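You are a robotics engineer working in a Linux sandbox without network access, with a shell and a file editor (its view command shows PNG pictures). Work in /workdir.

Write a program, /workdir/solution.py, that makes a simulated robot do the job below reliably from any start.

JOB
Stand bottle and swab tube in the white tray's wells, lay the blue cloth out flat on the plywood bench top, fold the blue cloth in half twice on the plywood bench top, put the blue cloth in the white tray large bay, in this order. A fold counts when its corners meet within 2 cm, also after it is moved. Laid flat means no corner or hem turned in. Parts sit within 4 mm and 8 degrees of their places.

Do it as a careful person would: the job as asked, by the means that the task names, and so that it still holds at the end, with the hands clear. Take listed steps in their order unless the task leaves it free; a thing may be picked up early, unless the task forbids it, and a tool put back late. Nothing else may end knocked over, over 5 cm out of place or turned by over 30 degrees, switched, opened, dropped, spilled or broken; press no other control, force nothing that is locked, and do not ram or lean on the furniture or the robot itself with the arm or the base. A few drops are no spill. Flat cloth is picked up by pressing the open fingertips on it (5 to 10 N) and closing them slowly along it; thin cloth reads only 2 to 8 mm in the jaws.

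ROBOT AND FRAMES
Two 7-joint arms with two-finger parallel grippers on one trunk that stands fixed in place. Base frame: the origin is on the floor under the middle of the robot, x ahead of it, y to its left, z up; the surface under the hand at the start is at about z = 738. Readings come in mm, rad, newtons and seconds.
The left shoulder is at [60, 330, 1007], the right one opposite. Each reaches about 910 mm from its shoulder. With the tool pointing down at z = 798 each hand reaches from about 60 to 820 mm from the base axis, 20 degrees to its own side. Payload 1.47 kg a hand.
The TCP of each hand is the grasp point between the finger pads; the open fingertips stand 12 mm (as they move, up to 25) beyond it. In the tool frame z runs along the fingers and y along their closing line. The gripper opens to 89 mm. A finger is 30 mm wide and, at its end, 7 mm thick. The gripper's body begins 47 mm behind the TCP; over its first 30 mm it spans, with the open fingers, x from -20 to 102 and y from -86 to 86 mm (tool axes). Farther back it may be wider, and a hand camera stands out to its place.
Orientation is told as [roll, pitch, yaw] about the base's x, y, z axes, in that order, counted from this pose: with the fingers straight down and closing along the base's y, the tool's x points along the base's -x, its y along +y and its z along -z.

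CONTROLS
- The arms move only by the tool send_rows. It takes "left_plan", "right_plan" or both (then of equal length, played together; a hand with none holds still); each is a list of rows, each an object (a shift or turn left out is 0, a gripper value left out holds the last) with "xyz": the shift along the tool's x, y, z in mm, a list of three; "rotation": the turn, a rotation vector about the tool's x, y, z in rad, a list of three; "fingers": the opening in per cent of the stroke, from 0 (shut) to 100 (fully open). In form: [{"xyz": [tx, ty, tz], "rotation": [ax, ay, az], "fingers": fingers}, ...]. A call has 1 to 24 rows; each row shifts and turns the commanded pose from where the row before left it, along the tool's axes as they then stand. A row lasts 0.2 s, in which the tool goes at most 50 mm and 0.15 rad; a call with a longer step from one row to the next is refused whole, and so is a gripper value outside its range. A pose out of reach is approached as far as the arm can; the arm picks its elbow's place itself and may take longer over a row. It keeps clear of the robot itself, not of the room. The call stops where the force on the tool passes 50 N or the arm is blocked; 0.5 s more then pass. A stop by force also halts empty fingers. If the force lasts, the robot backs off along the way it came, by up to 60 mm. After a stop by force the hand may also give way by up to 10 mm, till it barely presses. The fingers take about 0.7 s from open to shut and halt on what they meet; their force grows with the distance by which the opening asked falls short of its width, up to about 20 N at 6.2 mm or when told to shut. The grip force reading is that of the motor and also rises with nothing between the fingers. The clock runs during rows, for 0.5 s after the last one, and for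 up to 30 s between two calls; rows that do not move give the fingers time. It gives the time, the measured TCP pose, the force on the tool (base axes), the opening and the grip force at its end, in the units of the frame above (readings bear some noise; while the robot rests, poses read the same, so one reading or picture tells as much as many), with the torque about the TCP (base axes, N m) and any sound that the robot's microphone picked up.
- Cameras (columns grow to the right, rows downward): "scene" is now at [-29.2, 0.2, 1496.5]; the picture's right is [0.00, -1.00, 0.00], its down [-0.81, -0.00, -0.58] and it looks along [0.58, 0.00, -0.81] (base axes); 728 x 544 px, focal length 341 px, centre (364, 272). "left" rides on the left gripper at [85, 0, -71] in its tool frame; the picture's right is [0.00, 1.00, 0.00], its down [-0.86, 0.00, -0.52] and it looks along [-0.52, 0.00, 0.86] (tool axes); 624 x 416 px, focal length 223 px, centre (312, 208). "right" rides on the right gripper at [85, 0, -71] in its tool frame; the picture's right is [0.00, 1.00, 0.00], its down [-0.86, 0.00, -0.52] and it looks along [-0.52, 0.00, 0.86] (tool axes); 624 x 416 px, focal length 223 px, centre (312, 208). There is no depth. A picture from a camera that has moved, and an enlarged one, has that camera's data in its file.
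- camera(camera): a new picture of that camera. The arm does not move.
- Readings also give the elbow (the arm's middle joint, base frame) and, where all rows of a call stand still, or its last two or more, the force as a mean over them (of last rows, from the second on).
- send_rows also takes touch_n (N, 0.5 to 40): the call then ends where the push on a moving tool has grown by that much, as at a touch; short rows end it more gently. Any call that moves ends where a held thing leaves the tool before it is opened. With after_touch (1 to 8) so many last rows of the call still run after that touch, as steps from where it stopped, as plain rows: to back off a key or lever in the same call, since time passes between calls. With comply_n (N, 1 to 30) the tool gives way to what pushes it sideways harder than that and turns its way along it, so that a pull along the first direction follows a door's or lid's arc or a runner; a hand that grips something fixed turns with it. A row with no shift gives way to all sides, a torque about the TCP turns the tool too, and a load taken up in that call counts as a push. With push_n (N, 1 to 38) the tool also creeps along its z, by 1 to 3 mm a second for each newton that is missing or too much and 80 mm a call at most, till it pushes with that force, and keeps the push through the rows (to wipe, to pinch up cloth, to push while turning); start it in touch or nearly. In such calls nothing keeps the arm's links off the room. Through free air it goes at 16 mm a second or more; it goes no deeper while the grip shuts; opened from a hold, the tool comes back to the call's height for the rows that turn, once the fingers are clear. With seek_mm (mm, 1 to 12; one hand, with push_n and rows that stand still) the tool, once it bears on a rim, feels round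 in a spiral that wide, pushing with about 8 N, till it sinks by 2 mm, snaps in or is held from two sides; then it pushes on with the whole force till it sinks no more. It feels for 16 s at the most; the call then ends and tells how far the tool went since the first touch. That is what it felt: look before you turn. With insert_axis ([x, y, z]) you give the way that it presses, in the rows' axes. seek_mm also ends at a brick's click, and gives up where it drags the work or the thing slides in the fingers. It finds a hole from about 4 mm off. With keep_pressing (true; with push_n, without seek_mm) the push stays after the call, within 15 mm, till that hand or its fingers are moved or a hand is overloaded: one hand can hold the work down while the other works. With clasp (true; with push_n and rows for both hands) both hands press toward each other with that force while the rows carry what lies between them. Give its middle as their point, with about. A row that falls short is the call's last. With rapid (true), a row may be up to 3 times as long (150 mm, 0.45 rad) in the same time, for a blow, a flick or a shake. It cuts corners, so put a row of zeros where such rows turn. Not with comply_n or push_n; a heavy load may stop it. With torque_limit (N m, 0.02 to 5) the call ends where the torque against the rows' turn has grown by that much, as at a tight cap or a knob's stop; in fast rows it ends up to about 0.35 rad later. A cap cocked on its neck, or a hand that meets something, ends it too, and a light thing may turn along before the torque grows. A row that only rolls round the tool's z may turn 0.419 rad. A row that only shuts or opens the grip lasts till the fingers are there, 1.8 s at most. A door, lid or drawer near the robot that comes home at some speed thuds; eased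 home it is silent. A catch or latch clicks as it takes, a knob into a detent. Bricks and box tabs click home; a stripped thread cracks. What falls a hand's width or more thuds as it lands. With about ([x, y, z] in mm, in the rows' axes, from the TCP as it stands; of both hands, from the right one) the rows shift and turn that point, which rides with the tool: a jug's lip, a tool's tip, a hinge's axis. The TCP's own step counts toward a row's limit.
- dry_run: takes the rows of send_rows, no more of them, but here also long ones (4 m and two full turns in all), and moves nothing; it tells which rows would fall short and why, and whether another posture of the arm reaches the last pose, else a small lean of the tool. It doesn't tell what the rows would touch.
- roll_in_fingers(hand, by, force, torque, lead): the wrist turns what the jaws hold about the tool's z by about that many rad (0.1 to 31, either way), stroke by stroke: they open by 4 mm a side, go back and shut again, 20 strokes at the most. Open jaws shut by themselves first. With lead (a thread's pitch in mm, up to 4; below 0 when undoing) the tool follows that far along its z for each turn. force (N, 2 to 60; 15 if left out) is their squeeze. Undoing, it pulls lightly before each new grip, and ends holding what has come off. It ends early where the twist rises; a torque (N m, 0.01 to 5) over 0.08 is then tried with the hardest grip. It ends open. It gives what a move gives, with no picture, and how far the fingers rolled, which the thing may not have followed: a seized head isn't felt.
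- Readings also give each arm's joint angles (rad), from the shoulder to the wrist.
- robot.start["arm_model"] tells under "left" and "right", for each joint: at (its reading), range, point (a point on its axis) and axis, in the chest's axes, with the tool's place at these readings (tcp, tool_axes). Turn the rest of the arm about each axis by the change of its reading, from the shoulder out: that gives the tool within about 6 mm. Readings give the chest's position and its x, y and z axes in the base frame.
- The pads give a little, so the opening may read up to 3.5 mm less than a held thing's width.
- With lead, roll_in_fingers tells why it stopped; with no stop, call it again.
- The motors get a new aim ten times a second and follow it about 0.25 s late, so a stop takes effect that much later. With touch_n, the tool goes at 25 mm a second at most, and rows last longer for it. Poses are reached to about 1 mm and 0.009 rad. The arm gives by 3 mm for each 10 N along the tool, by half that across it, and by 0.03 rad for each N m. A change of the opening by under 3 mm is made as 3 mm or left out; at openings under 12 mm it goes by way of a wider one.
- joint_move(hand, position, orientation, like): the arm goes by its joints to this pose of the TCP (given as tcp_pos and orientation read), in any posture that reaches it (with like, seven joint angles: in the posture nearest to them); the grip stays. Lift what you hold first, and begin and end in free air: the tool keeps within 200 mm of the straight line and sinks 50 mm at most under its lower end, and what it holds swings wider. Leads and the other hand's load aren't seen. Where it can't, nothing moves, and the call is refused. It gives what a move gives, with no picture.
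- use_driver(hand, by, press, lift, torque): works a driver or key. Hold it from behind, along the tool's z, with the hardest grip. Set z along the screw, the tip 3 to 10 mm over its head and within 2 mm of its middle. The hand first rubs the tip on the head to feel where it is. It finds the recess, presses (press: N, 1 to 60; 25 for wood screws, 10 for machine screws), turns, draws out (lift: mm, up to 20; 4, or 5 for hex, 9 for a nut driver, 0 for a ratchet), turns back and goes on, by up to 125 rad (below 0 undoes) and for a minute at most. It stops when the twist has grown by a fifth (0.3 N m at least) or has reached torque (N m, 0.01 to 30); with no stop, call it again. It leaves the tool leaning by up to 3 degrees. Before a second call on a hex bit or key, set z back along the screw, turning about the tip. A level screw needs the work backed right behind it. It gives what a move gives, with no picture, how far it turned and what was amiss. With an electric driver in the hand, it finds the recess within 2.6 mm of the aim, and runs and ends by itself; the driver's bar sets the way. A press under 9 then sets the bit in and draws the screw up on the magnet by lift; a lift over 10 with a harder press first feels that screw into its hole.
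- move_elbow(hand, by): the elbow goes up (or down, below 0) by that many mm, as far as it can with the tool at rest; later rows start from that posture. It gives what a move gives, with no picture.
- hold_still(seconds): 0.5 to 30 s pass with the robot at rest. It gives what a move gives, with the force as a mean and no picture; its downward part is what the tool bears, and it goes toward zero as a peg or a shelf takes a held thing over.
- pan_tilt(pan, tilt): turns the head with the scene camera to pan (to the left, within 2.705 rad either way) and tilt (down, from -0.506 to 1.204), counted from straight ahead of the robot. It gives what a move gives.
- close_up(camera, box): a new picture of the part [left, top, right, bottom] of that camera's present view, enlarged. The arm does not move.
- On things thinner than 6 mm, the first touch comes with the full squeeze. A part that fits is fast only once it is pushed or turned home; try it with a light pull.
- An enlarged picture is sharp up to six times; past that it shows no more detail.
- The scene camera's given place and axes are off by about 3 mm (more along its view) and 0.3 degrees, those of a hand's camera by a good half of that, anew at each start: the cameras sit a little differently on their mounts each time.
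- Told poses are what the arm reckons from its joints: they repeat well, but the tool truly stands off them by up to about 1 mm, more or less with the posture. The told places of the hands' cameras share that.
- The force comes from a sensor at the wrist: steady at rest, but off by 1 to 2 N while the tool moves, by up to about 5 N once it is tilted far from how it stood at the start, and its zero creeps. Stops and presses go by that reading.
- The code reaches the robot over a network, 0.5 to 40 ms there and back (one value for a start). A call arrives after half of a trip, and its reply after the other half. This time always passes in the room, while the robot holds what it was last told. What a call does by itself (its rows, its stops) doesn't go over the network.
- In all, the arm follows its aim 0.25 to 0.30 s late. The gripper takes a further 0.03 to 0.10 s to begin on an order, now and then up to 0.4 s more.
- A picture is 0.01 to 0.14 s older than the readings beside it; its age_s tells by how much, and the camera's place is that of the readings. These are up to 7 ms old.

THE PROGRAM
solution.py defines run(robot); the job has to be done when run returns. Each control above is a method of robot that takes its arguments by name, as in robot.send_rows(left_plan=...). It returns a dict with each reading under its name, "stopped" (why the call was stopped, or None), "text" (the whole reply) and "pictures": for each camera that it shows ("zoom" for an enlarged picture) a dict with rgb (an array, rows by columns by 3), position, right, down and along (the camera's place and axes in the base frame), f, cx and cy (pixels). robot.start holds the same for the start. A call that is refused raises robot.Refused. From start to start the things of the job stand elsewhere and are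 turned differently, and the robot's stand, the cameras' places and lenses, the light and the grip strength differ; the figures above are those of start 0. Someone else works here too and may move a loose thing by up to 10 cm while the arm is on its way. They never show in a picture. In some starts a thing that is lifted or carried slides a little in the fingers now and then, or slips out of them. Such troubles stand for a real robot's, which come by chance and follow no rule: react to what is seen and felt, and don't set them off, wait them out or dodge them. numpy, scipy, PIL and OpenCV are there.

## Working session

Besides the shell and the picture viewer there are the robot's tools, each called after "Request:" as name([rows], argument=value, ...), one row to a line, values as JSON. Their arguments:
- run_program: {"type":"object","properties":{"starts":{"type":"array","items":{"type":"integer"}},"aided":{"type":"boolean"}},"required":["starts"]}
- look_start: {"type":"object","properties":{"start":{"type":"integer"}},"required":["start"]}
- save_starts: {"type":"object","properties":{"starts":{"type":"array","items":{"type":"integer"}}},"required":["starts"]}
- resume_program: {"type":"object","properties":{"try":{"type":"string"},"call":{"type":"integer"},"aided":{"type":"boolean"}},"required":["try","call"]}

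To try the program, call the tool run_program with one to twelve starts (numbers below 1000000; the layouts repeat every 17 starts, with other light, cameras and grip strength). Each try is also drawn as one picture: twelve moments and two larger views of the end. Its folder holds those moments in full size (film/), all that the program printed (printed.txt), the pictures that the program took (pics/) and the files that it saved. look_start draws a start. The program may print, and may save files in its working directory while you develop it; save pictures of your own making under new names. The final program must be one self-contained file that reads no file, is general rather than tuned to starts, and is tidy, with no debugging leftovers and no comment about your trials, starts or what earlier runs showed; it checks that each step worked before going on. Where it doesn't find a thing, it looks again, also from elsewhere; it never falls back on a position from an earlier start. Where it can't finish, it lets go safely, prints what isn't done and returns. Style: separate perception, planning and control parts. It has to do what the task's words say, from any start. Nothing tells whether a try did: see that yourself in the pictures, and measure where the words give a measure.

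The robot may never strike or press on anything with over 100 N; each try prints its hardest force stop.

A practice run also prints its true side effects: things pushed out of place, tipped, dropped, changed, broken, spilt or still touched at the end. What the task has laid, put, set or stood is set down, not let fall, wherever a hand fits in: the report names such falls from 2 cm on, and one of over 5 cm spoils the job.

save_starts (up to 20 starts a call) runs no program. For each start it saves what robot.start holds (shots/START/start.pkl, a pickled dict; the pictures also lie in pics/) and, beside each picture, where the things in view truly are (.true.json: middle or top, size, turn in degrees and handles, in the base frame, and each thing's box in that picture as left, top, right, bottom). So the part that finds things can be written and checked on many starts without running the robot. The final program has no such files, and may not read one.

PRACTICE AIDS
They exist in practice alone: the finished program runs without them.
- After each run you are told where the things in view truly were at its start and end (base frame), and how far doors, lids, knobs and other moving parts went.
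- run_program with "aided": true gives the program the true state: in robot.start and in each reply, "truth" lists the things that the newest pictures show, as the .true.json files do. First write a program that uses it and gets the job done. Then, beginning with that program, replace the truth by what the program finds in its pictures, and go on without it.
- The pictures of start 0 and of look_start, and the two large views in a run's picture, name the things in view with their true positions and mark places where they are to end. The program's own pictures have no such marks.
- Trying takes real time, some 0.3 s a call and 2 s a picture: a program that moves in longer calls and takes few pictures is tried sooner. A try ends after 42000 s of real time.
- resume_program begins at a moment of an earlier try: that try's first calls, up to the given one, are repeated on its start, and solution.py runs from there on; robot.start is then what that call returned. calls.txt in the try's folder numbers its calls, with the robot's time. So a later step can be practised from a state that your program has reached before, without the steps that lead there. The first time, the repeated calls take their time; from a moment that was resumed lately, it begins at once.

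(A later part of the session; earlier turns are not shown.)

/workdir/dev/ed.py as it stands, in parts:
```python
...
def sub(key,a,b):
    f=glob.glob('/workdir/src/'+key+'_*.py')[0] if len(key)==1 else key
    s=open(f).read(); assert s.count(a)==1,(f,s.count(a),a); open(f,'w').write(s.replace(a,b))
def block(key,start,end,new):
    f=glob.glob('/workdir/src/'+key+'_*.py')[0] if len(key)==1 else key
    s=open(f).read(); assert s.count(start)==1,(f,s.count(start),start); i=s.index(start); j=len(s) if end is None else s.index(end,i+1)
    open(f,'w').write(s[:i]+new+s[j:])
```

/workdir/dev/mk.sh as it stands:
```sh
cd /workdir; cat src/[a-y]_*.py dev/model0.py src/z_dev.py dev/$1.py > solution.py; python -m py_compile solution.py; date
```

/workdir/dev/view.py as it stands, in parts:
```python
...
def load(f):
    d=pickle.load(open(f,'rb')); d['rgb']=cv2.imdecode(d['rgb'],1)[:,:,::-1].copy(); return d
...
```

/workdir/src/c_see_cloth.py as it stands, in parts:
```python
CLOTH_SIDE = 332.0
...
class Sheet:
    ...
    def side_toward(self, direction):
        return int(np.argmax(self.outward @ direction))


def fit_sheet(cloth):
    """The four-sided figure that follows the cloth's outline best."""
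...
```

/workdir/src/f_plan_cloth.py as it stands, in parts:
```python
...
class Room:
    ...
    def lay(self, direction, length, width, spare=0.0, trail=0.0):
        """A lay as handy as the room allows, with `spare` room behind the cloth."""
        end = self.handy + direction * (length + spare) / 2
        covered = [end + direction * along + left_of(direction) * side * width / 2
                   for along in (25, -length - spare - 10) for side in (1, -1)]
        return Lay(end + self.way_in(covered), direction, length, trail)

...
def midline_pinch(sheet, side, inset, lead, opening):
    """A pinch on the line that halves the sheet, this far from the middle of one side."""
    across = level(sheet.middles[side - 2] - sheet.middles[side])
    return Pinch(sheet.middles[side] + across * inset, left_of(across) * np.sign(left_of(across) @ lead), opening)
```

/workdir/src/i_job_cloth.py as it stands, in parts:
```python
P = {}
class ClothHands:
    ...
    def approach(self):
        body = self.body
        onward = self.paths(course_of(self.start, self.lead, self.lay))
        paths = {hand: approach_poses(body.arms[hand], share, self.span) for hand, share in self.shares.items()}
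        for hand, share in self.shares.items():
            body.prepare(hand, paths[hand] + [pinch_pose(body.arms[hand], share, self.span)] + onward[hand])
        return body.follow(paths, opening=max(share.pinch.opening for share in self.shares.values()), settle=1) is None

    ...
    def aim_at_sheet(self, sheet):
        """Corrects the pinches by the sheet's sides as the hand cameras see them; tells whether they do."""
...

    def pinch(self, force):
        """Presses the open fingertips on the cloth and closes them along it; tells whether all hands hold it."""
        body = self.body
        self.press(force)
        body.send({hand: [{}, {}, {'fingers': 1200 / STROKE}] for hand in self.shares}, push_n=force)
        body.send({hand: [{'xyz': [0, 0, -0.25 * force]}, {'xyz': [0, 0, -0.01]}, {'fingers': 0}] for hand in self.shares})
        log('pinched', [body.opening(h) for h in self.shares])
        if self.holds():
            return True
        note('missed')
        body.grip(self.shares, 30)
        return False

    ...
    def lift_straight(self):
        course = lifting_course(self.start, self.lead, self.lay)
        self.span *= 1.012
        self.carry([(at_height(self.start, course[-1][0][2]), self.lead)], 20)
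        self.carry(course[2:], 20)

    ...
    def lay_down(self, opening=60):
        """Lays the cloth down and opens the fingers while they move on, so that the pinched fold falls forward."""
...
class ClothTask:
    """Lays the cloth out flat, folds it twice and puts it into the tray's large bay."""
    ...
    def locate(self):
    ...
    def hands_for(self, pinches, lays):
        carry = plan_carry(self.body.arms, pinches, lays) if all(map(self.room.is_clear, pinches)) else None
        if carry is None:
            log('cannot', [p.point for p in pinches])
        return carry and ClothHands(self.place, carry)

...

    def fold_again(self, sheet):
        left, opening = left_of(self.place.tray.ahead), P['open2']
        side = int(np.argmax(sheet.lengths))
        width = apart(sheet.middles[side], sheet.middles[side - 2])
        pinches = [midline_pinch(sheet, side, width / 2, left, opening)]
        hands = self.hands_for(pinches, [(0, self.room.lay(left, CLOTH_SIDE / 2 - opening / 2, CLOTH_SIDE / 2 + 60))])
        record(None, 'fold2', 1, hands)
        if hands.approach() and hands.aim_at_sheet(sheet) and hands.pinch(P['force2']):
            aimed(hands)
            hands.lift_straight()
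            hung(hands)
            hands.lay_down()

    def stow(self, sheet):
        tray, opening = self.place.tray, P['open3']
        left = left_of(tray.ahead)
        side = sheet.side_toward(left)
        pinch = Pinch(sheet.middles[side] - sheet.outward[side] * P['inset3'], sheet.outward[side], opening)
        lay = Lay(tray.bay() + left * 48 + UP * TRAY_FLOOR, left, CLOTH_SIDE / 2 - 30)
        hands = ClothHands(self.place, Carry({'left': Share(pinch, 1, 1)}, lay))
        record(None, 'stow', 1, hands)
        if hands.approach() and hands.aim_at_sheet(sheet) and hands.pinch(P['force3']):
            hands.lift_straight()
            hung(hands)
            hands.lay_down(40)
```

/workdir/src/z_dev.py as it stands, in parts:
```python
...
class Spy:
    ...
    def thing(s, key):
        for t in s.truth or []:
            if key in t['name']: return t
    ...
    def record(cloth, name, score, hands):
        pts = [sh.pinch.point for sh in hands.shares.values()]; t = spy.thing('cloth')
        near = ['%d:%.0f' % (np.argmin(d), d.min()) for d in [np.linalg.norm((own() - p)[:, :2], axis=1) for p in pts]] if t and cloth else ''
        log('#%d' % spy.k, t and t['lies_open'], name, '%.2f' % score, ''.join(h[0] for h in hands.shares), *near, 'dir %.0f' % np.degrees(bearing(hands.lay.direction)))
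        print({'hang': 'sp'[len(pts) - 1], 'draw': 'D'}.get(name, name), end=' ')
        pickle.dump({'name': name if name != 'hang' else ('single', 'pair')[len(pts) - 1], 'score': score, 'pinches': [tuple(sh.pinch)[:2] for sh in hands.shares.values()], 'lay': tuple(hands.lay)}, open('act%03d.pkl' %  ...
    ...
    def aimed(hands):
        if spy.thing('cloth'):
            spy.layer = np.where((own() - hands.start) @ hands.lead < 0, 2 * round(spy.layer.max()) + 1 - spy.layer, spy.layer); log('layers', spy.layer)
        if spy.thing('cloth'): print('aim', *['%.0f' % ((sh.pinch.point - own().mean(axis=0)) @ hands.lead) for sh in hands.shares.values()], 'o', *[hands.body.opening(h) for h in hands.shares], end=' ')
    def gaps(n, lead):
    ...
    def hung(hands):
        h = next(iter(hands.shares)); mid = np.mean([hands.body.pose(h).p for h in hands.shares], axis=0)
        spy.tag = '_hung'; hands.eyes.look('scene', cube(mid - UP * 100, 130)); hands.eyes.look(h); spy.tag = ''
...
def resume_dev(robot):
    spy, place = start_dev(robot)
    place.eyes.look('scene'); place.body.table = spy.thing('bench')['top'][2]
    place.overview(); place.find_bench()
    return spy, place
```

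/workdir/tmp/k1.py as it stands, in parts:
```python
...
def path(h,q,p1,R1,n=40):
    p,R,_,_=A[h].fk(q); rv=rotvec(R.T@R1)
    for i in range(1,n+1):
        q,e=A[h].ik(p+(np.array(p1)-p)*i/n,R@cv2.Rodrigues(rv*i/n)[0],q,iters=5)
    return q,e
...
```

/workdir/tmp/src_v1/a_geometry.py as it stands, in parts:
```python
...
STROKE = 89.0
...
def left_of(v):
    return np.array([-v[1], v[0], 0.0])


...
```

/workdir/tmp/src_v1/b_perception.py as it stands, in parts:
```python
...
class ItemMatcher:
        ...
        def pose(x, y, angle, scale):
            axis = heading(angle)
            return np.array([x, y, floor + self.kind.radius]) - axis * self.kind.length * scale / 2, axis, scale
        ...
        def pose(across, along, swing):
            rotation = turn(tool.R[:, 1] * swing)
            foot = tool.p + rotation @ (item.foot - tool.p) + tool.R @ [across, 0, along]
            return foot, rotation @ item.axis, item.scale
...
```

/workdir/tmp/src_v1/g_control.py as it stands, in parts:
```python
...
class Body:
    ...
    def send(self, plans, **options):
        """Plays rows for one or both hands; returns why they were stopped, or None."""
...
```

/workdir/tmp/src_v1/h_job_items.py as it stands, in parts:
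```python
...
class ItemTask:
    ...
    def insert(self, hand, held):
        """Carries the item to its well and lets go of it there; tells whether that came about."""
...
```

```bash
cd /workdir; cat src/b_perception.py
```

```text
# ======================================================================================
# Perception
# ======================================================================================

# What the things look like, at their nominal size. An item is a stack of bands
# (from, to, radius at both ends, colour), foot first.
Kind = namedtuple('Kind', 'name colour length radius bands well_side well_radius side_grip top_grip')
BOTTLE = Kind('bottle', 'orange', 119.0, 18.2,
              ((0, 29, 18, 18, 'orange'), (29, 73, 18.2, 18.2, 'white'), (73, 83, 18, 18, 'orange'),
               (83, 93, 18, 10.5, 'orange'), (93, 119, 10, 10, 'white')), 1, 21.8, 70.0, 84.0)
TUBE = Kind('swab tube', 'green', 80.0, 12.5,
            ((0, 24.5, 12, 12, 'green'), (24.5, 63.5, 12.5, 12.5, 'white'), (63.5, 67.5, 12, 12, 'green'),
             (67.5, 80, 12.9, 12.9, 'white')), -1, 17.0, 53.0, 63.0)
TRAY_LENGTH, TRAY_WIDTH, TRAY_HEIGHT, TRAY_FLOOR = 300.0, 222.0, 29.0, 4.0
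WELL_AHEAD, WELL_ASIDE, WELL_TOP, WELL_WALL, BAY_BEHIND = 110.0, 51.0, 24.0, 2.8, 37.0
NOMINAL_TABLE = 738.0

Item = namedtuple('Item', 'foot axis scale score')
CIRCLE = np.array([heading(a) for a in np.linspace(0, 2 * np.pi, 24, endpoint=False)])


class Tray(namedtuple('Tray', 'centre ahead scale')):
    """The tray; `ahead` points from its large bay toward its wells."""

    def place(self, ahead, aside):
        return self.centre + self.scale * (ahead * self.ahead + aside * left_of(self.ahead))

    def well(self, kind):
        return self.place(WELL_AHEAD, WELL_ASIDE * kind.well_side)

    def bay(self):
        return self.place(-BAY_BEHIND, 0)

    def outline(self):
        return np.array([self.place(a * (TRAY_LENGTH / 2 - 12) + 12 * c[0], b * (TRAY_WIDTH / 2 - 12) + 12 * c[1])
                         for a, b in itertools.product((-1, 1), repeat=2) for c in CIRCLE[::2]])

    def distance(self, p):
        """How far a point lies outside the tray, seen from above; below zero inside."""
        d = np.asarray(p) - self.centre
        out = np.abs([d @ self.ahead, d @ left_of(self.ahead)]) - self.scale * np.array([TRAY_LENGTH, TRAY_WIDTH]) / 2
        return norm(np.maximum(out, 0)) + min(out.max(), 0)


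class Bench(namedtuple('Bench', 'corner ahead')):
    """The plywood top, by its front right corner and the direction away from its front edge."""

    def place(self, ahead, left):
        return self.corner + ahead * self.ahead + left * left_of(self.ahead)

    def coordinates(self, p):
        d = np.asarray(p) - self.corner
        return d @ self.ahead, d @ left_of(self.ahead)


def ramp(value, width):
    return np.clip(value / width, -1, 1)


class View:
    """A picture with its camera, and how much each pixel speaks for (+1) or against (-1) a colour."""

    def __init__(self, picture, correction=(0, 0, 0)):
        self.position = np.array(picture['position'], float) + correction
        self.axes = np.array([picture['right'], picture['down'], picture['along']], float)
        self.focal = float(picture['f'])
        self.centre = np.array([picture['cx'], picture['cy']]) - 0.5
        self.rgb = cv2.GaussianBlur(np.asarray(picture['rgb'], np.float32), (0, 0), 0.8)
        self.size = np.array(self.rgb.shape[1::-1])
        log = np.log(self.rgb + 8)
        self.red, self.blue = log[..., 0] - log[..., 1], log[..., 2] - log[..., 1]
        self.light = log.max(axis=2)
        self.hidden = np.zeros(self.light.shape, bool)
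        self.sample_wood(np.s_[:, :])

    def hide_gripper(self, tool):
        """Leaves the hand's own black fingers and white body out of all evidence."""
        body, fingers = np.zeros((2,) + self.light.shape, np.uint8)
        def box(front, half, ends):
            return self.project(tool.p + np.array(list(itertools.product((-20, front), (-half, half), ends))) @ tool.R.T)
        paint(body, box(24, 90, (-90, -44)), 1)
        paint(fingers, box(19, 90, (-50, 30)), 1)
        black = (self.light < self.wood[2] - 0.55) & (np.abs(self.red - 0.1) < 0.27) & (self.blue < 0.12)
        self.hidden = cv2.dilate(body | (fingers & black), disc(3)) > 0
        self.sample_wood(np.s_[:, :])

    def sample_wood(self, region):
        """Takes the plywood's colour in a region as the reference for all other colours."""
        red, blue, light = self.red[region], self.blue[region], self.light[region]
        warm = (red - blue > 0.25) & (red > -0.05) & (light > np.log(70)) & ~self.hidden[region]
        if warm.sum() > 0.05 * warm.size > 0:
            self.wood = [float(np.median(channel[warm])) for channel in (red, blue, light)]
        elif not hasattr(self, 'wood'):
            self.wood = [0.2, -0.4, 5.0]

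    def evidence(self, colour, region=np.s_[:, :]):
        red, blue, light = self.red[region], self.blue[region], self.light[region]
        wood_red, wood_blue, wood_light = self.wood
        if colour == 'blue':
            value = np.minimum(ramp(blue - red - 0.2, 0.15), ramp(blue - 0.08, 0.08))
        elif colour == 'orange':
            value = ramp(red - wood_red + 0.35 * np.maximum(wood_blue - blue, 0) - 0.17, 0.08)
        elif colour == 'green':
            in_the_open = np.minimum(ramp(wood_red - red - 0.36, 0.12), ramp(-0.05 - blue, 0.08))
            lit_by_wood = np.minimum(ramp(wood_red - red - 0.2, 0.08), ramp(wood_blue + 0.08 - blue, 0.08))
            value = np.maximum(in_the_open, lit_by_wood)
        elif colour == 'white':
            warmth = wood_red - wood_blue
            value = np.minimum.reduce([ramp(0.68 * warmth - (red - blue), 0.12 * warmth), ramp(red + 0.16, 0.06),
                                       ramp(0.16 - blue, 0.08), ramp(light - wood_light + 0.8, 0.2)])
        elif colour == 'dark':
            value = ramp(wood_light - light - 0.75, 0.25)
        else:
            value = np.minimum.reduce([ramp(0.2 - np.abs(red - wood_red), 0.05),
                                       ramp(0.35 - np.abs(blue - wood_blue), 0.1), ramp(light - wood_light + 0.6, 0.1)])
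        return np.where(self.hidden[region], 0, value).astype(np.float32)

    def project(self, points):
        d = (np.asarray(points) - self.position) @ self.axes.T
        return self.centre + self.focal * d[..., :2] / np.maximum(d[..., 2:], 1)

    def ground(self, pixels, z):
        """Where the rays through these pixels meet the level z."""
        d = (np.asarray(pixels, float) - self.centre) / self.focal
        rays = d @ self.axes[:2] + self.axes[2]
        return self.position + rays * (z - self.position[2]) / np.minimum(rays[..., 2:], -1e-3)

    def region(self, points):
        """The part of the picture that holds these points, as slices."""
        pixels = self.project(points)
        low = np.clip(np.floor(pixels.min(axis=0)), 0, self.size - 2).astype(int)
        high = np.clip(np.ceil(pixels.max(axis=0)), low + 2, self.size).astype(int)
        return np.s_[low[1]:high[1], low[0]:high[0]]

    def sample(self, image, points):
        """An image's values where a two-dimensional array of points is seen; zero out of view."""
        return cv2.remap(image, self.project(points).astype(np.float32), None, cv2.INTER_LINEAR)


def cube(centre, half):
    return np.asarray(centre) + half * np.array(list(itertools.product((-1, 1), repeat=3)))


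class Plan:
    """A level grid, to see pictures as from above."""

    def __init__(self, low, high, z, cell):
        self.low, self.z, self.cell = np.array(low[:2], float), z, cell
        counts = np.round((np.array(high[:2]) - self.low) / cell).astype(int) + 1
        self.points = self.place(np.stack(np.meshgrid(*map(np.arange, counts)), axis=-1))

    def place(self, cells):
        xy = self.low + self.cell * np.asarray(cells, float)
        return np.concatenate([xy, np.full(xy.shape[:-1] + (1,), self.z)], axis=-1)

    def fill(self, polygon):
        image = np.zeros(self.points.shape[:2], np.uint8)
        cells = (np.asarray(polygon)[:, :2] - self.low) / self.cell
        cv2.fillPoly(image, [np.round(cells * 16).astype(np.int32)], 1, shift=4)
        return image


def blobs(mask, smallest):
    """The outlines of a mask's blobs, largest first."""
    contours = cv2.findContours(mask.astype(np.uint8), cv2.RETR_EXTERNAL, cv2.CHAIN_APPROX_NONE)[0]
    return [c[:, 0] for c in sorted(contours, key=cv2.contourArea, reverse=True) if cv2.contourArea(c) >= smallest]


def disc(size):
    return cv2.getStructuringElement(cv2.MORPH_ELLIPSE, (size, size))


def paint(image, pixels, value):
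    """Fills the convex hull of these pixels."""
    hull = cv2.convexHull(np.round(np.clip(pixels, -2e4, 2e4) * 16).astype(np.int32))
    cv2.fillConvexPoly(image, hull, value, shift=4)


def climb(score, start, steps, rounds=2):
    """The parameters near `start` with the highest score."""
    best = np.array(start, float)
    for count in range(rounds):
        simplex = np.vstack([np.zeros(len(best)), np.eye(len(best))]) * (-0.5) ** count
        result = minimize(lambda x: -score(best + x * steps), simplex[0], method='Nelder-Mead',
                          options={'initial_simplex': simplex, 'xatol': 0.03, 'fatol': 1e-3, 'maxfev': 130})
        best = best + result.x * steps
    return best, -result.fun


class ItemMatcher:
    """Scores poses of a bottle or tube by how well its bands cover the colours in a picture."""

    def __init__(self, view, kind, near, reach):
        self.view, self.kind = view, kind
        region = view.region(cube(near, reach))
        view.sample_wood(region)
        self.origin = np.array([region[1].start, region[0].start])
        colour, white = view.evidence(kind.colour, region), view.evidence('white', region)
        seen = view.evidence('blue', region) < 0
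        self.gain = np.stack([0 * colour, colour * seen, 0.6 * white * seen,
                              -np.maximum(colour, 0), -0.3 * np.maximum(white, 0)]).reshape(5, -1)
        self.labels = np.zeros(colour.shape, np.uint8)

    def draw(self, foot, axis, scale):
        """Labels the bands 1 and 2, and a rim round them 3 and 4."""
        across = unit(np.cross(axis, UP if abs(axis[2]) < 0.7 else AHEAD))
        circle = CIRCLE[:, :2] @ np.array([across, np.cross(axis, across)])
        eye = (self.view.position - foot) @ axis / scale
        bands = sorted(self.kind.bands, key=lambda band: -max(band[0] - eye, eye - band[1]))
        self.labels[:] = 0
        for grow, offset in ((4, 2), (0, 0)):
            for start, end, first, second, colour in bands:
                points = np.vstack([axis * (start - grow) + circle * (first + grow),
                                    axis * (end + grow) + circle * (second + grow)])
                paint(self.labels, self.view.project(foot + scale * points) - self.origin,
                      offset + (2 if colour == 'white' else 1))
        return self.labels

    def score(self, foot, axis, scale):
        labels = self.draw(foot, axis, scale).ravel()
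        covered = np.flatnonzero(labels)
        pixels_per_mm = self.view.focal / max((self.near - self.view.position) @ self.view.axes[2], 40)
        area = 2 * self.kind.radius * self.kind.length * pixels_per_mm ** 2
        return float(self.gain[labels[covered], covered].sum()) / area - 8 * max(abs(scale - 1) - 0.03, 0)

    def fit(self, pose, start, steps, rounds=2):
        """Fits the parameters of pose(*parameters) -> foot, axis, scale; scores by the share that agrees."""
        foot, axis, _ = pose(*start)
        self.near = foot + axis * self.kind.length / 2
        best, _ = climb(lambda x: self.score(*pose(*x)), start, np.array(steps), rounds)
        labels = self.draw(*pose(*best)).ravel()
        covered = np.flatnonzero(labels)
        possible = np.sum(labels == 1) + 0.6 * np.sum(labels == 2)
        return Item(*pose(*best), float(self.gain[labels[covered], covered].sum()) / max(possible, 50))

    def lying(self, middle, direction, floor, rounds=2):
        def pose(x, y, angle, scale):
            axis = heading(angle)
            return np.array([x, y, floor + self.kind.radius]) - axis * self.kind.length * scale / 2, axis, scale
        return self.fit(pose, [middle[0], middle[1], direction, 1], [5, 5, 0.15, 0.03], rounds)

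    def standing(self, foot, scale, rounds=2):
        return self.fit(lambda x, y: (np.array([x, y, foot[2]]), UP, scale), foot[:2], [4, 4], rounds)

    def held(self, item, tool):
        """An item between the pads can only shift and swing in their plane."""
        def pose(across, along, swing):
            rotation = turn(tool.R[:, 1] * swing)
            foot = tool.p + rotation @ (item.foot - tool.p) + tool.R @ [across, 0, along]
            return foot, rotation @ item.axis, item.scale
        return self.fit(pose, [0, 0, 0], [3, 3, 0.08], 3)


def middle_of(item, kind):
    return item.foot + item.axis * kind.length * item.scale / 2


def is_upright(item):
    return item.axis[2] > 0.7


def find_item(view, kind, table, tray, allowed, scale=1.0):
    """The bottle or tube, lying or standing, wherever allowed(point) holds; None if not seen."""
    view.sample_wood(np.s_[:, :])
    mask = cv2.morphologyEx((view.evidence(kind.colour) > 0).astype(np.uint8), cv2.MORPH_OPEN, disc(3))
    spots = []
    for outline in blobs(mask, 8):
        points = view.ground(outline, table + kind.radius)
        area = cv2.contourArea(points[:, :2].astype(np.float32))
        if 60 < area < 12 * kind.radius * kind.length and allowed(points.mean(axis=0)):
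            spots.append((area, outline.mean(axis=0)))
    found = []
    for _, pixel in sorted(spots, key=lambda spot: -spot[0])[:4]:
        spot = view.ground(pixel, table + kind.radius)
        floor = table + (TRAY_FLOOR if tray.distance(spot) < 0 else 0)
        matcher = ItemMatcher(view, kind, spot + UP * 30, kind.length)
        matcher.near = spot
        first_band = kind.bands[0][1] / 2
        angle = max(np.arange(0, 2 * np.pi, 0.3), key=lambda a: matcher.score(spot - heading(a) * first_band, heading(a), 1))
        found.append(matcher.lying(spot + heading(angle) * (kind.length / 2 - first_band), angle, floor, 1))
        feet = [at_height(view.ground(pixel, floor + height), floor) for height in np.arange(10, kind.length, 9)]
        found.append(matcher.standing(max(feet, key=lambda foot: matcher.score(foot, UP, scale)), scale, 1))
    best = max(found, key=lambda item: item.score, default=None)
    return best if best and best.score > 0.3 else None


def refine_item(view, kind, item):
    """The item's place from a picture that shows it near where it is expected; None if it is not there."""
    middle = middle_of(item, kind)
    matcher = ItemMatcher(view, kind, middle, 0.5 * kind.length + 25)
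    if is_upright(item):
        better = matcher.standing(item.foot, item.scale, 3)
    else:
        better = matcher.lying(middle, bearing(item.axis), item.foot[2] - kind.radius, 3)
    return better if better.score > 0.25 and apart(middle_of(better, kind), middle) < 25 else None


def find_tray(view, table):
    """The white tray, by its outline and the dark wells at one end; None if not seen."""
    view.sample_wood(np.s_[:, :])
    plan = Plan((150, -450), (1000, 800), table + TRAY_HEIGHT / 2, 2.0)
    filled = np.maximum(view.evidence('white'), view.evidence('blue'))
    mask = cv2.morphologyEx((view.sample(view.evidence('white'), plan.points) > 0).astype(np.uint8),
                            cv2.MORPH_CLOSE, disc(5))
    best, best_score = None, 0.6
    for outline in blobs(mask, 3000)[:4]:
        centre, size, degrees = cv2.minAreaRect(outline)
        if not (260 < max(size) * plan.cell < 400 and 180 < min(size) * plan.cell < 300):
            continue
        centre, angle = plan.place(centre), np.radians(degrees) + (np.pi / 2 if size[0] < size[1] else 0)
        region = view.region(cube(centre, 210) * [1, 1, 0] + UP * table)
        view.sample_wood(region)
        gain = np.maximum(view.evidence('white', region), np.minimum(filled[region], 0))
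        image = np.zeros(gain.shape, np.uint8)

        def tray_at(x, y, direction, scale):
            return Tray(np.array([x, y, table]), heading(direction), scale)

        def score(parameters):
            outline = tray_at(*parameters).outline()
            image[:] = 0
            paint(image, view.project(np.vstack([outline + UP * 6, outline + UP * TRAY_HEIGHT]))
                  - [region[1].start, region[0].start], 1)
            return float(gain[image > 0].sum())

        area = max(1.0, cv2.contourArea(cv2.convexHull(view.project(tray_at(*centre[:2], angle, 1).outline()).astype(np.float32))))
        (x, y, angle, scale), value = climb(lambda p: score(p) / area, [*centre[:2], angle, 1], np.array([5, 5, 0.04, 0.03]))
        around = Tray(np.array([x, y, table]), heading(angle), 1.2 * scale).outline()
        on_wood = np.mean(view.sample(view.red - view.blue, around[None]) > 0.2) > 0.5
        if value > best_score and 0.88 < scale < 1.12 and on_wood:
            def darkness(tray):
                rings = [tray.well(kind) + CIRCLE * kind.well_radius * share + UP * 14
                         for kind in (BOTTLE, TUBE) for share in (0.8, 1.0, 1.2)]
                return -view.sample(view.light, np.array(rings)).mean()
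            best = max((tray_at(x, y, a, scale) for a in (angle, angle + np.pi)), key=darkness)
            best_score = value
    return best


def find_well(view, kind, guess, scale):
    """The middle of an empty well near a guess, by the edges of its dark ring; None if not there."""
    fine = np.array([heading(a) for a in np.linspace(0, 2 * np.pi, 72, endpoint=False)])
    toward_eye = fine @ level(view.position - guess) > 0
    outer_z, inner_z = np.where(toward_eye, TRAY_FLOOR, WELL_TOP), np.full(72, WELL_TOP)

    def contrasts(centres, size):
        radius = kind.well_radius * size
        def light(r, z):
            return view.sample(view.light, centres[:, None] + fine * r + UP * z[:, None])
        outer = light(radius + 1.2, outer_z) - light(radius - 1.2, outer_z)
        inner = light(radius - WELL_WALL - 1.2, inner_z) - light(radius - WELL_WALL + 1.2, inner_z)
        return np.clip(np.hstack([outer, inner[:, toward_eye]]), -0.35, 0.35)

    grid = Plan(guess - 16, guess + 16, guess[2], 1.0).points.reshape(-1, 3)
    start = grid[np.argmax(contrasts(grid, scale).mean(axis=1))]
    (x, y, size), _ = climb(lambda p: 10 * contrasts(np.array([[p[0], p[1], guess[2]]]), p[2]).mean(),
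                            [*start[:2], scale], np.array([0.7, 0.7, 0.03]))
    centre = np.array([x, y, guess[2]])
    return centre if np.mean(contrasts(centre[None], size) > 0.04) > 0.6 and abs(size - scale) < 0.1 else None


def find_bench(view, table, tray):
    """The plywood top, by its front edge and its right edge; None if not seen."""
    plan = Plan((100, -800), (900, 500), table, 2.0)
    view.sample_wood(view.region(cube(tray.centre, 330) * [1, 1, 0] + UP * table))
    mask = cv2.morphologyEx((view.sample(view.evidence('wood'), plan.points) > 0).astype(np.uint8), cv2.MORPH_OPEN, disc(3))
    outlines = blobs(cv2.morphologyEx(mask, cv2.MORPH_CLOSE, disc(3)), 20000)
    if not outlines:
        return None
    points = plan.place(outlines[0])

    def best_line(points, normals):
        """The line that most points lie on, among those that have the top on their inner side."""
        options = []
        for normal in normals:
            offsets = points @ normal
            outer = np.sort(offsets[offsets < offsets.min() + 120])
            counts = np.searchsorted(outer, outer + 4) - np.arange(len(outer))
            options.append((counts.max(), outer[counts.argmax()] + 2, normal))
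        return max(options, key=lambda option: option[0])

    inner = points[(points[:, 0] > 110) & (points[:, 0] < 890) & (np.abs(points[:, 1] + 150) < 640)]
    count, front, ahead = best_line(inner, [heading(a) for a in np.arange(-0.5, 0.5, 0.004)])
    other_count, right, left = best_line(inner, [left_of(ahead)])
    return Bench(ahead * front + left * right + UP * table, ahead) if min(count, other_count) > 40 else None


FINGERTIP_ROUNDING = 1.75


def fingertip_error(view, tool):
    """How far the camera truly sits from its told place, judged by the shut fingertips; None if unclear."""
    across, along = np.meshgrid(np.arange(-16, 16.01, 0.1), np.arange(-10, 14.01, 0.1))
    tip = tool.p + tool.R @ [FINGER_HALF_WIDTH, 0, fingertip(0)]
    light = view.sample(view.light, tip + across[..., None] * view.axes[0] + along[..., None] * view.axes[1])
    black = light < (np.percentile(light, 10) + np.percentile(light[:30], 50)) / 2
    rows = np.flatnonzero(black.sum(axis=1) > 60)
    if not len(rows) or not 30 < rows[0] < 170:
        return None
    band = black[rows[0] + 10:rows[0] + 60]
    sideways = np.median([(across[0, row][0] + across[0, row][-1]) / 2 for row in band if row.any()])
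    error = -sideways * view.axes[0] - (along[rows[0], 0] - FINGERTIP_ROUNDING) * view.axes[1]
    return error if norm(error) < 7 else None


def free_spot(view, bench, wish, clearance):
    """The point of bare plywood nearest to `wish` that has this much room round it."""
    plan = Plan(wish - 300, wish + 300, bench.corner[2], 4.0)
    view.sample_wood(view.region(plan.points[::20, ::20].reshape(-1, 3)))
    bare = cv2.morphologyEx((view.sample(view.evidence('wood'), plan.points) > 0).astype(np.uint8), cv2.MORPH_CLOSE, disc(3))
    bare[np.minimum(*bench.coordinates(plan.points)) < 0] = 0
    room = cv2.distanceTransform(bare, cv2.DIST_L2, 5) * plan.cell
    cost = np.linalg.norm(plan.points - wish, axis=2) + 20 * np.maximum(clearance - room, 0)
    return plan.points[np.unravel_index(cost.argmin(), cost.shape)]


def cloth_over(view, point, reach):
    """Whether blue cloth hides most of what lies within reach of a point."""
    rings = np.array([point + CIRCLE * r for r in np.linspace(0, reach, 6)])
    return np.mean(view.sample(view.evidence('blue'), rings) > 0) > 0.5
```

```bash
cd /workdir; cat src/e_plan_items.py; ls; ls -d */ | head; ls runs 2>/dev/null | tail -40; cat dev/folds.py dev/view.py dev/lib.py dev/ed.py; python3 -c "
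import json
d=json.load(open('shots/9/pics/000_scene.true.json')); print(json.dumps(d)[:3000])"
```

```text
SIDE_GRASP_TILT = np.radians(50)
Uprighting = namedtuple('Uprighting', 'hand grasp spot toward poses')


def side_grasp(kind, item):
    """A grasp of a lying item that leans in from the cap's end, so that it leans down when the item stands."""
    R = tool_axes(-np.cos(SIDE_GRASP_TILT) * UP - np.sin(SIDE_GRASP_TILT) * item.axis, UP)
    floor = item.foot[2] - kind.radius
    point = item.foot + item.axis * kind.side_grip * item.scale
    return Pose(at_height(point, floor + finger_depth(R, 2 * kind.radius) + 2.0), R)


def in_tool(item, tool):
    return item._replace(foot=tool.R.T @ (item.foot - tool.p), axis=tool.R.T @ item.axis)


def in_base(item, tool):
    return item._replace(foot=tool.p + tool.R @ item.foot, axis=tool.R @ item.axis)


def carrying(held, foot, axis, closing):
    """The tool's pose that gives a held item this foot and axis, with the fingers closing along `closing`."""
    def frame(along, across):
        return np.column_stack([along, across, np.cross(along, across)])
    R = frame(axis, closing) @ frame(unit(held.axis * [1, 0, 1]), np.array([0.0, 1.0, 0.0])).T
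    return Pose(foot - R @ held.foot, R)


def uprighting_poses(kind, held, grasp, spot, toward):
    """Low over the bench to a spot, turning the item upright on the way."""
    lifted = shifted(grasp, UP * 36)
    upright = carrying(held, spot + UP * 24, UP, left_of(toward))
    poses = [lifted] + between(lifted, upright, 4)
    for index in (1, 2, 3):
        foot = in_base(held, poses[index]).foot
        poses[index] = shifted(poses[index], UP * max(0, spot[2] + 30 + kind.radius - foot[2]))
    return poses


def plan_uprighting(arms, kind, item, spot, table):
    """Which hand takes a lying item, and toward where it points when it stands the item on the spot."""
    grasp = side_grasp(kind, item)
    held = in_tool(item, grasp)
    options = []
    for hand, swing in itertools.product(('right', 'left'), (0.5, -0.5, 0, 1, -1)):
        arm = arms[hand]
        toward = heading(bearing(spot - arm.shoulder) + swing)
        hover = shifted(grasp, UP * 70)
        poses = [hover, grasp] + uprighting_poses(kind, held, grasp, spot, toward)
        strain = arm.best_start([arm.staging(hover, table + TRAVEL_HEIGHT)] + poses)[1]
        options.append((strain, Uprighting(hand, grasp, spot, toward, poses)))
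        if strain < 0.5:
            break
    strain, plan = min(options, key=lambda option: option[0])
    return plan if strain < 10 else None


def top_grasp(kind, item, camera_side):
    return Pose(item.foot + UP * kind.top_grip * item.scale, tool_axes(-UP, camera_side))


def waist_grasp(kind, item, camera):
    """A grasp of a lying item from straight above, with the camera toward its cap (1) or its foot (-1)."""
    height = item.foot[2] - kind.radius + fingertip(2 * kind.radius) + 3
    return Pose(at_height(middle_of(item, kind), height), tool_axes(-UP, camera * item.axis))


def relaying_poses(grasp, camera, spot, axis):
    """Low over the bench to a spot, turning a lying item to point along `axis`."""
    lifted = shifted(grasp, UP * 40)
    return [lifted] + between(lifted, Pose(at_height(spot, lifted.p[2]), tool_axes(-UP, camera * axis)), 3)


def plan_relaying(arms, kind, item, spot, axis):
    """The hand and camera side that can move a lying item to a spot; None if there are none."""
    def strain(option):
        grasp = waist_grasp(kind, item, option[1])
        return arms[option[0]].best_start([shifted(grasp, UP * 90), grasp] + relaying_poses(grasp, option[1], spot, axis))[1]
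    best = min(itertools.product(SIDE, (1, -1)), key=strain)
    return best if strain(best) < 10 else None
__pycache__
dev
pics
runs
shots
solution.py
src
start0
tmp
__pycache__/
dev/
pics/
runs/
shots/
src/
start0/
tmp/
018_start3
018_start4
018_start6
018_start7
019_start0
019_start1
019_start10
019_start13
019_start14
019_start15
019_start16
019_start2
019_start3
019_start5
019_start8
019_start9
020_start0
020_start1
020_start2
020_start3
020_start4
020_start5
020_start6
020_start7
020_start8
021_start0
021_start1
021_start10
021_start11
021_start2
021_start3
021_start4
021_start5
021_start6
021_start7
021_start8
021_start9
022_start9
023_start9
024_start9
"""folds.py run px starts : per start: flat, hung1, fold1, hung2, fold2, hung3, end"""
import sys,os; sys.path.insert(0,'dev')
from lib import *
from seq import planview
run=sys.argv[1]; px=int(sys.argv[2]); ims=[];labs=[]; N=1900//px
def square(f):
    im=snap(f)['rgb']; h,w=im.shape[:2]; return im[:,(w-h)//2:(w+h)//2]
for s in sys.argv[3:]:
    s,_,rng=s.partition(':'); D=f'runs/{run}_start{s}'; row=[]
    acts=[(int(a[-7:-4]),pickle.load(open(a,'rb'))) for a in sorted(glob.glob(D+'/act*.pkl'))]
    for n,(k,act) in enumerate(acts):
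        if act['name'] in ('single','pair','draw'): continue
        k0=k; k1=acts[n+1][0] if n+1<len(acts) else 999
        while not os.path.exists(D+'/snap%03d_scene.pkl'%k): k-=1
        im,P=planview(D+'/snap%03d_scene.pkl'%k,half=200 if act['name'].startswith('fold') else 130,px=px)
        for p,n in act['pinches']: cv2.arrowedLine(im,P(p-n*23),P(p+n*23),(255,255,0),1,tipLength=0.2)
        row.append((im,f"{s}#{k} {act['name']}"))
        for f in sorted(glob.glob(D+'/snap*_scene_hung.pkl')):
            if k0<int(os.path.basename(f)[4:7])<k1: row.append((square(f),'hung'))
    row.append((planview(sorted(glob.glob(D+'/snap*_scene.pkl'))[-1],half=150,px=px)[0],'end'))
    if rng: a,b=rng.split('-'); row=row[int(a):int(b)]
    while len(row)%N and not rng: row.append((row[0][0]*0,''))
    ims+=[i for i,l in row]; labs+=[l for i,l in row]
grid(ims,N,px,labs=labs)
import sys, glob, pickle, cv2, numpy as np, os
def load(f):
    d=pickle.load(open(f,'rb')); d['rgb']=cv2.imdecode(d['rgb'],1)[:,:,::-1].copy(); return d
def project(pic, P):
    d = np.atleast_2d(P) - pic['position']; z = d @ pic['along']
    return np.column_stack([pic['cx'] + pic['f'] * (d @ pic['right']) / z, pic['cy'] + pic['f'] * (d @ pic['down']) / z])
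def draw(f):
    d=load(f); im=d['rgb'][:,:,::-1].copy()
    for t in d['truth'] or []:
        if 'own_corners' in t:
            for i,(u,v) in enumerate(project(d,np.array(t['own_corners']))):
                if abs(u)<5000 and abs(v)<5000:
                    cv2.circle(im,(int(u),int(v)),3,(0,0,255),1); cv2.putText(im,str(i),(int(u)+4,int(v)-4),0,0.5,(0,0,255),1)
    return im
def grid(ims,labs,cols,w,out):
    h=int(w*max(i.shape[0]/i.shape[1] for i in ims)); res=[]
    for lab,i in zip(labs,ims):
        s=w/i.shape[1]; j=cv2.resize(i,(w,min(h,int(i.shape[0]*s))),interpolation=cv2.INTER_AREA if s<1 else cv2.INTER_CUBIC)
        k=np.zeros((h,w,3),np.uint8); k[:j.shape[0]]=j
        cv2.putText(k,lab,(3,14),0,0.45,(0,0,0),3); cv2.putText(k,lab,(3,14),0,0.45,(0,255,255),1); res.append(k)
    while len(res)%cols: res.append(res[0]*0)
    cv2.imwrite(out,np.vstack([np.hstack(res[i:i+cols]) for i in range(0,len(res),cols)]))
if __name__=='__main__':
    cols,w=int(sys.argv[1]),int(sys.argv[2])
    fs=sys.argv[3:] or sorted(glob.glob(sorted(glob.glob('runs/*'))[-1]+'/**/snap*.pkl',recursive=True))
    grid([draw(f) for f in fs],[f.split('/')[1][:3]+' '+os.path.basename(f)[4:-4] for f in fs],cols,w,'tmp/a.png')
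import glob
for f in sorted(glob.glob('/workdir/src/[a-y]_*.py')): exec(compile(open(f).read(), f, 'exec'))
from data import *
np.set_printoptions(precision=1, suppress=True, linewidth=190)
import glob
def sub(key,a,b):
    f=glob.glob('/workdir/src/'+key+'_*.py')[0] if len(key)==1 else key
    s=open(f).read(); assert s.count(a)==1,(f,s.count(a),a); open(f,'w').write(s.replace(a,b))
def block(key,start,end,new):
    f=glob.glob('/workdir/src/'+key+'_*.py')[0] if len(key)==1 else key
    s=open(f).read(); assert s.count(start)==1,(f,s.count(start),start); i=s.index(start); j=len(s) if end is None else s.index(end,i+1)
    open(f,'w').write(s[:i]+new+s[j:])
{"time_s": 0.0, "things": [{"name": "orange cleaner bottle", "centre": [377.0, -159.0, 764.0], "size": [37.0, 37.0, 119.0], "yaw": -95.0, "tilt": 90, "foot_top_z": [744.0, 783.0], "box": [421, 281, 436, 326]}, {"name": "green swab tube", "centre": [368.0, -230.0, 758.0], "size": [26.0, 26.0, 81.0], "yaw": -112.0, "tilt": 90, "foot_top_z": [745.0, 771.0], "box": [447, 291, 464, 322]}, {"name": "blue cloth", "centre": [539.0, -197.0, 766.0], "corners": [[453.0, -132.0, 746.0], [455.0, -289.0, 746.0], [655.0, -269.0, 746.0], [591.0, -141.0, 764.0]], "top_z": 810.0, "own_corners": [[655.0, -269.0, 746.0], [617.0, -182.0, 746.0], [471.0, -121.0, 750.0], [481.0, -253.0, 752.0]], "lies_open": 0.28, "box": [399, 226, 471, 290]}, {"name": "plywood bench top", "top": [683.0, 240.0, 745.0], "size": [1200.0, 790.0], "yaw": -94.0}, {"name": "white tray large bay", "top": [458.0, 355.0, 749.0], "size": [216.0, 219.0], "yaw": -94.0}, {"name": "white cleaning tray", "centre": [495.0, 353.0, 760.0], "size": [221.0, 298.0, 29.0], "yaw": -94.0, "tilt": 0, "foot_top_z": [745.0, 774.0], "box": [184, 220, 293, 315]}]}
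```

```bash
cd /workdir; python dev/folds.py 021 270 11 9 6 2>&1 | tail -3; grep -n -B3 "fold2" runs/021_start11/log.txt | cut -c1-220; cat runs/021_start11/printed.txt
```

```text
561-238 close_up scene snap 64 wall 1.1
562-239 close_up scene snap 65 wall 1.1
563-   >> state A 0.47 [153.  336.2 155.9 335.3] [7.5 4.7] [[537.0, 159.0, 755.0], [537.0, 160.0, 743.0], [522.0, -177.0, 745.0], [525.0, -172.0, 744.0]]
564:   >> #65 0.5 fold2 1.00 l dir 89
27 s 31 p 41 p 68 p 81 D 88 p 95 D 98 p 94 D 99 fold1 aim -1 -1 o 1.9 1.9 50 G1 (3 5 1) (-0 1 12) fold2 aim -1 o 4.1 27 G2 64 (-16 16 0) (-60 21 0) (-28 -1 0) stow 26 G3 53 (-20 20 0) (-19 9 2) (-44 24 17) 
```

View /workdir/tmp/a.png

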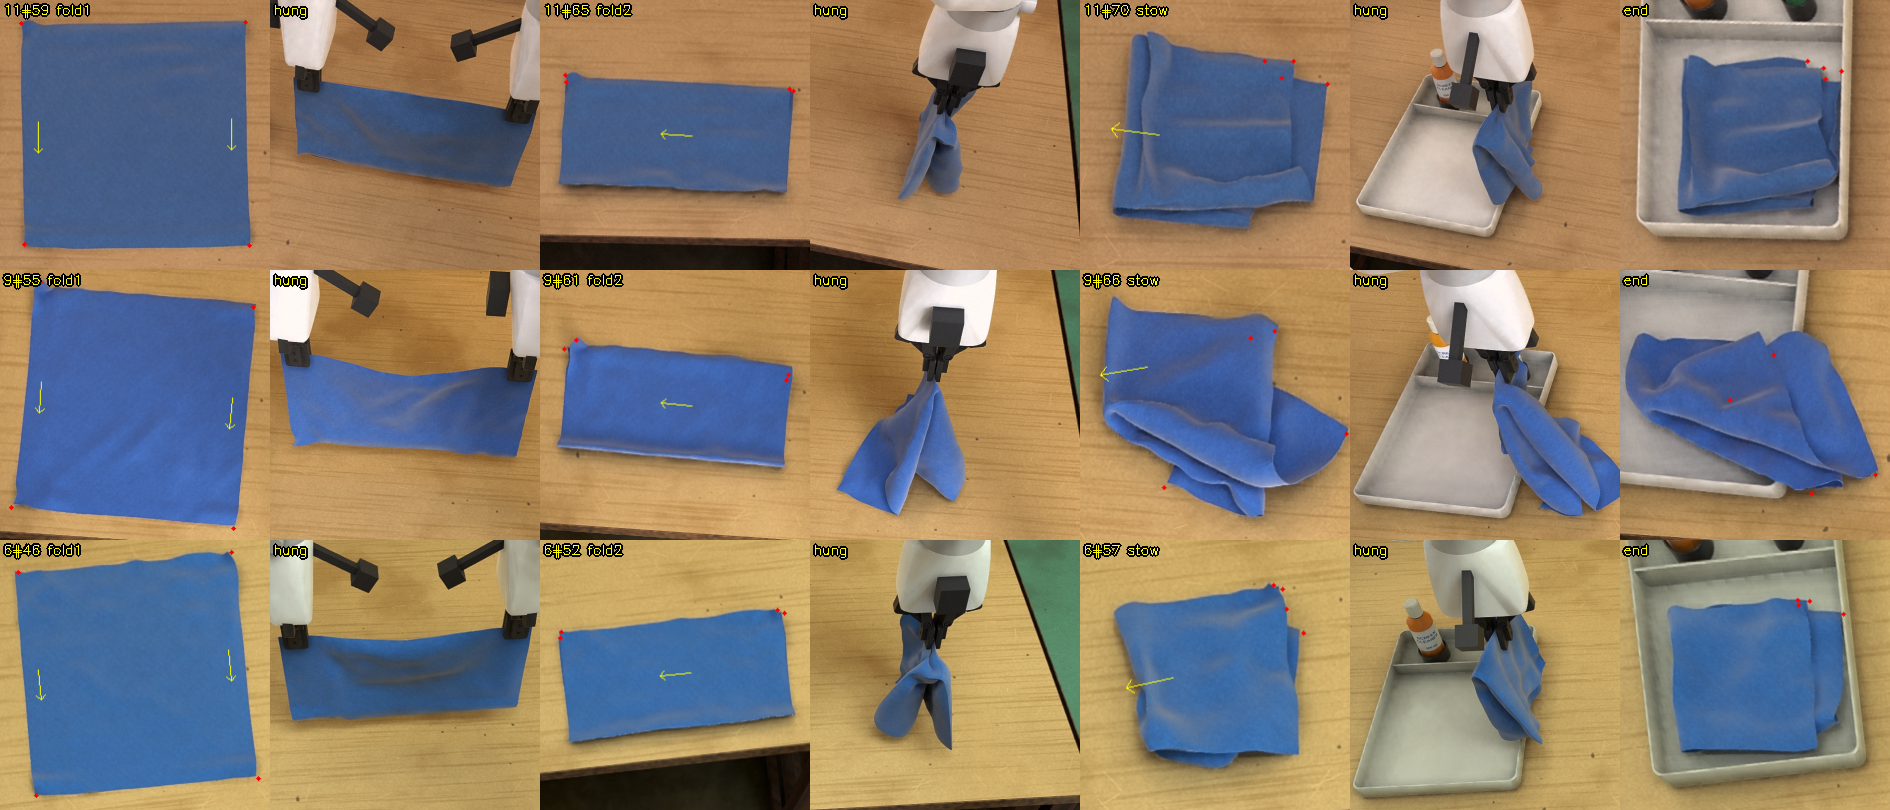

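```bash
cd /workdir; grep -n -A3 "push_n': 4" runs/021_start11/log.txt | cut -c1-150 | head -24
cat > tmp/e.py <<'EOF'
import sys; sys.path.insert(0,'dev')
from ed import *
sub('i',"""        body.send({hand: [{}, {}, {'fingers': 1200 / STROKE}] for hand in self.shares}, push_n=force)
""","""        wide = max(share.pinch.opening for share in self.shares.values())
        count = max(1, int((wide - 12) / P.get('close', 99)))
        plans = {}
        for hand, share in self.shares.items():
            shift = body.pose(hand).R.T @ share.pinch.lead * -pinned * (wide - 12) / count / 2
            plans[hand] = [{}, {}] + [{'xyz': shift.tolist(), 'fingers': 100 * opening / STROKE} for opening in np.linspace(wide, 12, count + 1)[1:]]
        body.send(plans, push_n=force)
""")
sub('i',"def pinch(self, force):","def pinch(self, force, pinned=0.0):")
block('i',"    def fold_again(self, sheet):","    def stow(","""    def fold_again(self, sheet):
        left, opening = left_of(self.place.tray.ahead), P['open2']
        free = sheet.side_toward(self.place.bench.ahead)
        pinches = [midline_pinch(sheet, side, inset, left, opening) for side, inset in ((free, P['inset2']), ((free + 2) % 4, P['inset2s']))]
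        pinches = [p._replace(point=p.point - p.lead * P['bias2']) for p in pinches]
        hands = self.hands_for(pinches, [(0, self.room.lay(left, CLOTH_SIDE / 2 - opening / 2, CLOTH_SIDE / 2 + 60, trail=60))])
        record(None, 'fold2', 1, hands)
        if hands.approach() and hands.aim_at_sheet(sheet) and hands.pinch(P['force2']):
            aimed(hands)
            hands.lift_straight()
            hung(hands)
            hands.lay_down()

""")
EOF
python tmp/e.py
cat > dev/x8.py <<'EOF'
def run(robot):
    spy, place = resume_dev(robot); task = ClothTask(place)
    P.update(open2=50, inset2=16, inset2s=16, force2=7, bias2=2, close=3.5)
    cloth = task.locate(); o = np.array(spy.thing('cloth')['own_corners']); spy.layer = np.array([1, 0, 0, 1.]) + spy.layer
    task.fold_again(fit_sheet(cloth)); task.locate(); gaps(2, left_of(place.bench.ahead))
EOF
sh dev/mk.sh x8
```

```text
343:157 send_rows t=310.8 wall 3.7 {'left_plan': 2, 'right_plan': 2, 'push_n': 4} 
344-       left [399.9, 35.2, 767.4] F [-1.1, 0.3, 5.8] o 0.0 23.1 q [0.0, 0.4, 0.7, 2.3, -0.5, 0.6, -2.0]
345-       right [599.9, 58.8, 768.4] F [-0.7, 0.0, 3.3] o 0.0 23.1 q [0.2, 1.0, 0.7, 1.2, -0.7, 1.1, 0.8]
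346:158 send_rows t=313.0 wall 7.2 {'left_plan': 8, 'right_plan': 8, 'push_n': 4} 
347-       left [392.4, 104.0, 767.7] F [0.4, -1.8, 3.7] o 0.0 22.4 q [-0.2, 0.2, 0.7, 2.5, -0.4, 0.5, -2.2]
348-       right [592.6, 127.5, 768.4] F [-0.4, -0.9, 3.8] o 0.0 22.5 q [0.4, 1.2, 0.7, 0.9, -0.7, 1.2, 0.8]
349-159 send_rows t=314.3 wall 2.5 {'left_plan': 3, 'right_plan': 3} 
--
423:187 send_rows t=370.5 wall 2.7 {'right_plan': 2, 'left_plan': 2, 'push_n': 4} 
424-       left [422.9, 116.9, 767.4] F [0.1, -0.5, 5.4] o 0.0 22.5 q [-0.4, 0.4, 0.9, 2.4, -0.5, 0.6, 2.5]
425-       right [429.6, -123.6, 767.9] F [-1.2, -0.5, 5.3] o 0.0 21.1 q [-0.1, 0.3, 0.6, 2.4, -0.3, 0.5, 2.3]
426:188 send_rows t=372.4 wall 7.4 {'right_plan': 7, 'left_plan': 7, 'push_n': 4} 
427-       left [354.6, 115.4, 767.7] F [1.3, -0.7, 3.5] o 0.0 23.0 q [-0.5, 0.2, 1.1, 2.6, -0.4, 0.4, 2.5]
428-       right [361.6, -124.2, 767.7] F [1.0, 0.0, 4.1] o 0.0 20.4 q [-0.1, 0.1, 0.7, 2.6, -0.2, 0.4, 2.3]
429-189 send_rows t=373.6 wall 2.6 {'right_plan': 3, 'left_plan': 3} 
--
499:215 send_rows t=428.7 wall 2.5 {'left_plan': 2, 'right_plan': 2, 'push_n': 4} 
500-       left [627.7, 122.8, 767.3] F [-0.4, -0.5, 2.3] o 0.0 22.7 q [0.3, 0.7, 0.0, 1.6, -0.0, 0.8, 2.0]
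501-       right [632.8, -112.3, 768.0] F [-1.1, -0.1, 3.7] o 0.0 18.7 q [0.4, 0.7, -0.1, 1.6, 0.1, 0.8, 1.9]
502:216 send_rows t=430.6 wall 6.7 {'left_plan': 7, 'right_plan': 7, 'push_n': 4} 
503-       left [696.7, 124.1, 767.1] F [-1.4, -0.8, 4.8] o 0.0 23.0 q [0.3, 0.9, 0.0, 1.2, -0.0, 1.0, 1.9]
504-       right [701.9, -110.9, 768.0] F [-1.3, 0.6, 4.5] o 0.0 18.1 q [0.4, 1.0, -0.1, 1.2, 0.1, 1.0, 1.8]
505-217 send_rows t=431.8 wall 2.4 {'left_plan': 3, 'right_plan': 3} 
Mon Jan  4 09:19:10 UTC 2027
```

Request:
resume_program(try="021_start11", call=239, aided=true)

```text
start 11: the program ran to its end; ended at 503 s after 26 calls; force stops 0; side effects: none; picture: runs/025_start11/film.png
truly, at the start (base frame, mm): orange cleaner bottle middle [392.0, -150.0, 760.0], turned -71.0 degrees; green swab tube middle [392.0, -240.0, 755.0], turned -106.0 degrees; blue cloth middle [588.0, -188.0, 763.0], its own corners [[706.0, -255.0, 743.0], [664.0, -170.0, 743.0], [518.0, -122.0, 745.0], [538.0, -242.0, 763.0]], 27% lying open; plywood bench top top [711.0, 254.0, 742.0], turned -91.0 degrees; white tray large bay top [482.0, 359.0, 746.0], turned -91.0 degrees; white cleaning tray middle [519.0, 359.0, 756.0], turned -91.0 degrees
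truly, at the end (base frame, mm): orange cleaner bottle middle [629.0, 407.0, 805.0], turned -64.0 degrees; green swab tube middle [626.0, 302.0, 786.0], turned -76.0 degrees; blue cloth middle [462.0, 6.0, 745.0], its own corners [[541.0, -61.0, 743.0], [533.0, -74.0, 743.0], [541.0, -79.0, 745.0], [539.0, -78.0, 749.0]], 25% lying open; plywood bench top top [711.0, 254.0, 742.0], turned -91.0 degrees; white tray large bay top [482.0, 359.0, 746.0], turned -91.0 degrees; white cleaning tray middle [518.0, 358.0, 756.0], turned -91.0 degrees
50 fold2 aim -2 -2 o 4.1 4.3 25 G2=18 (-13 -8 0) (4 -6 6) (5 -8 2)
```

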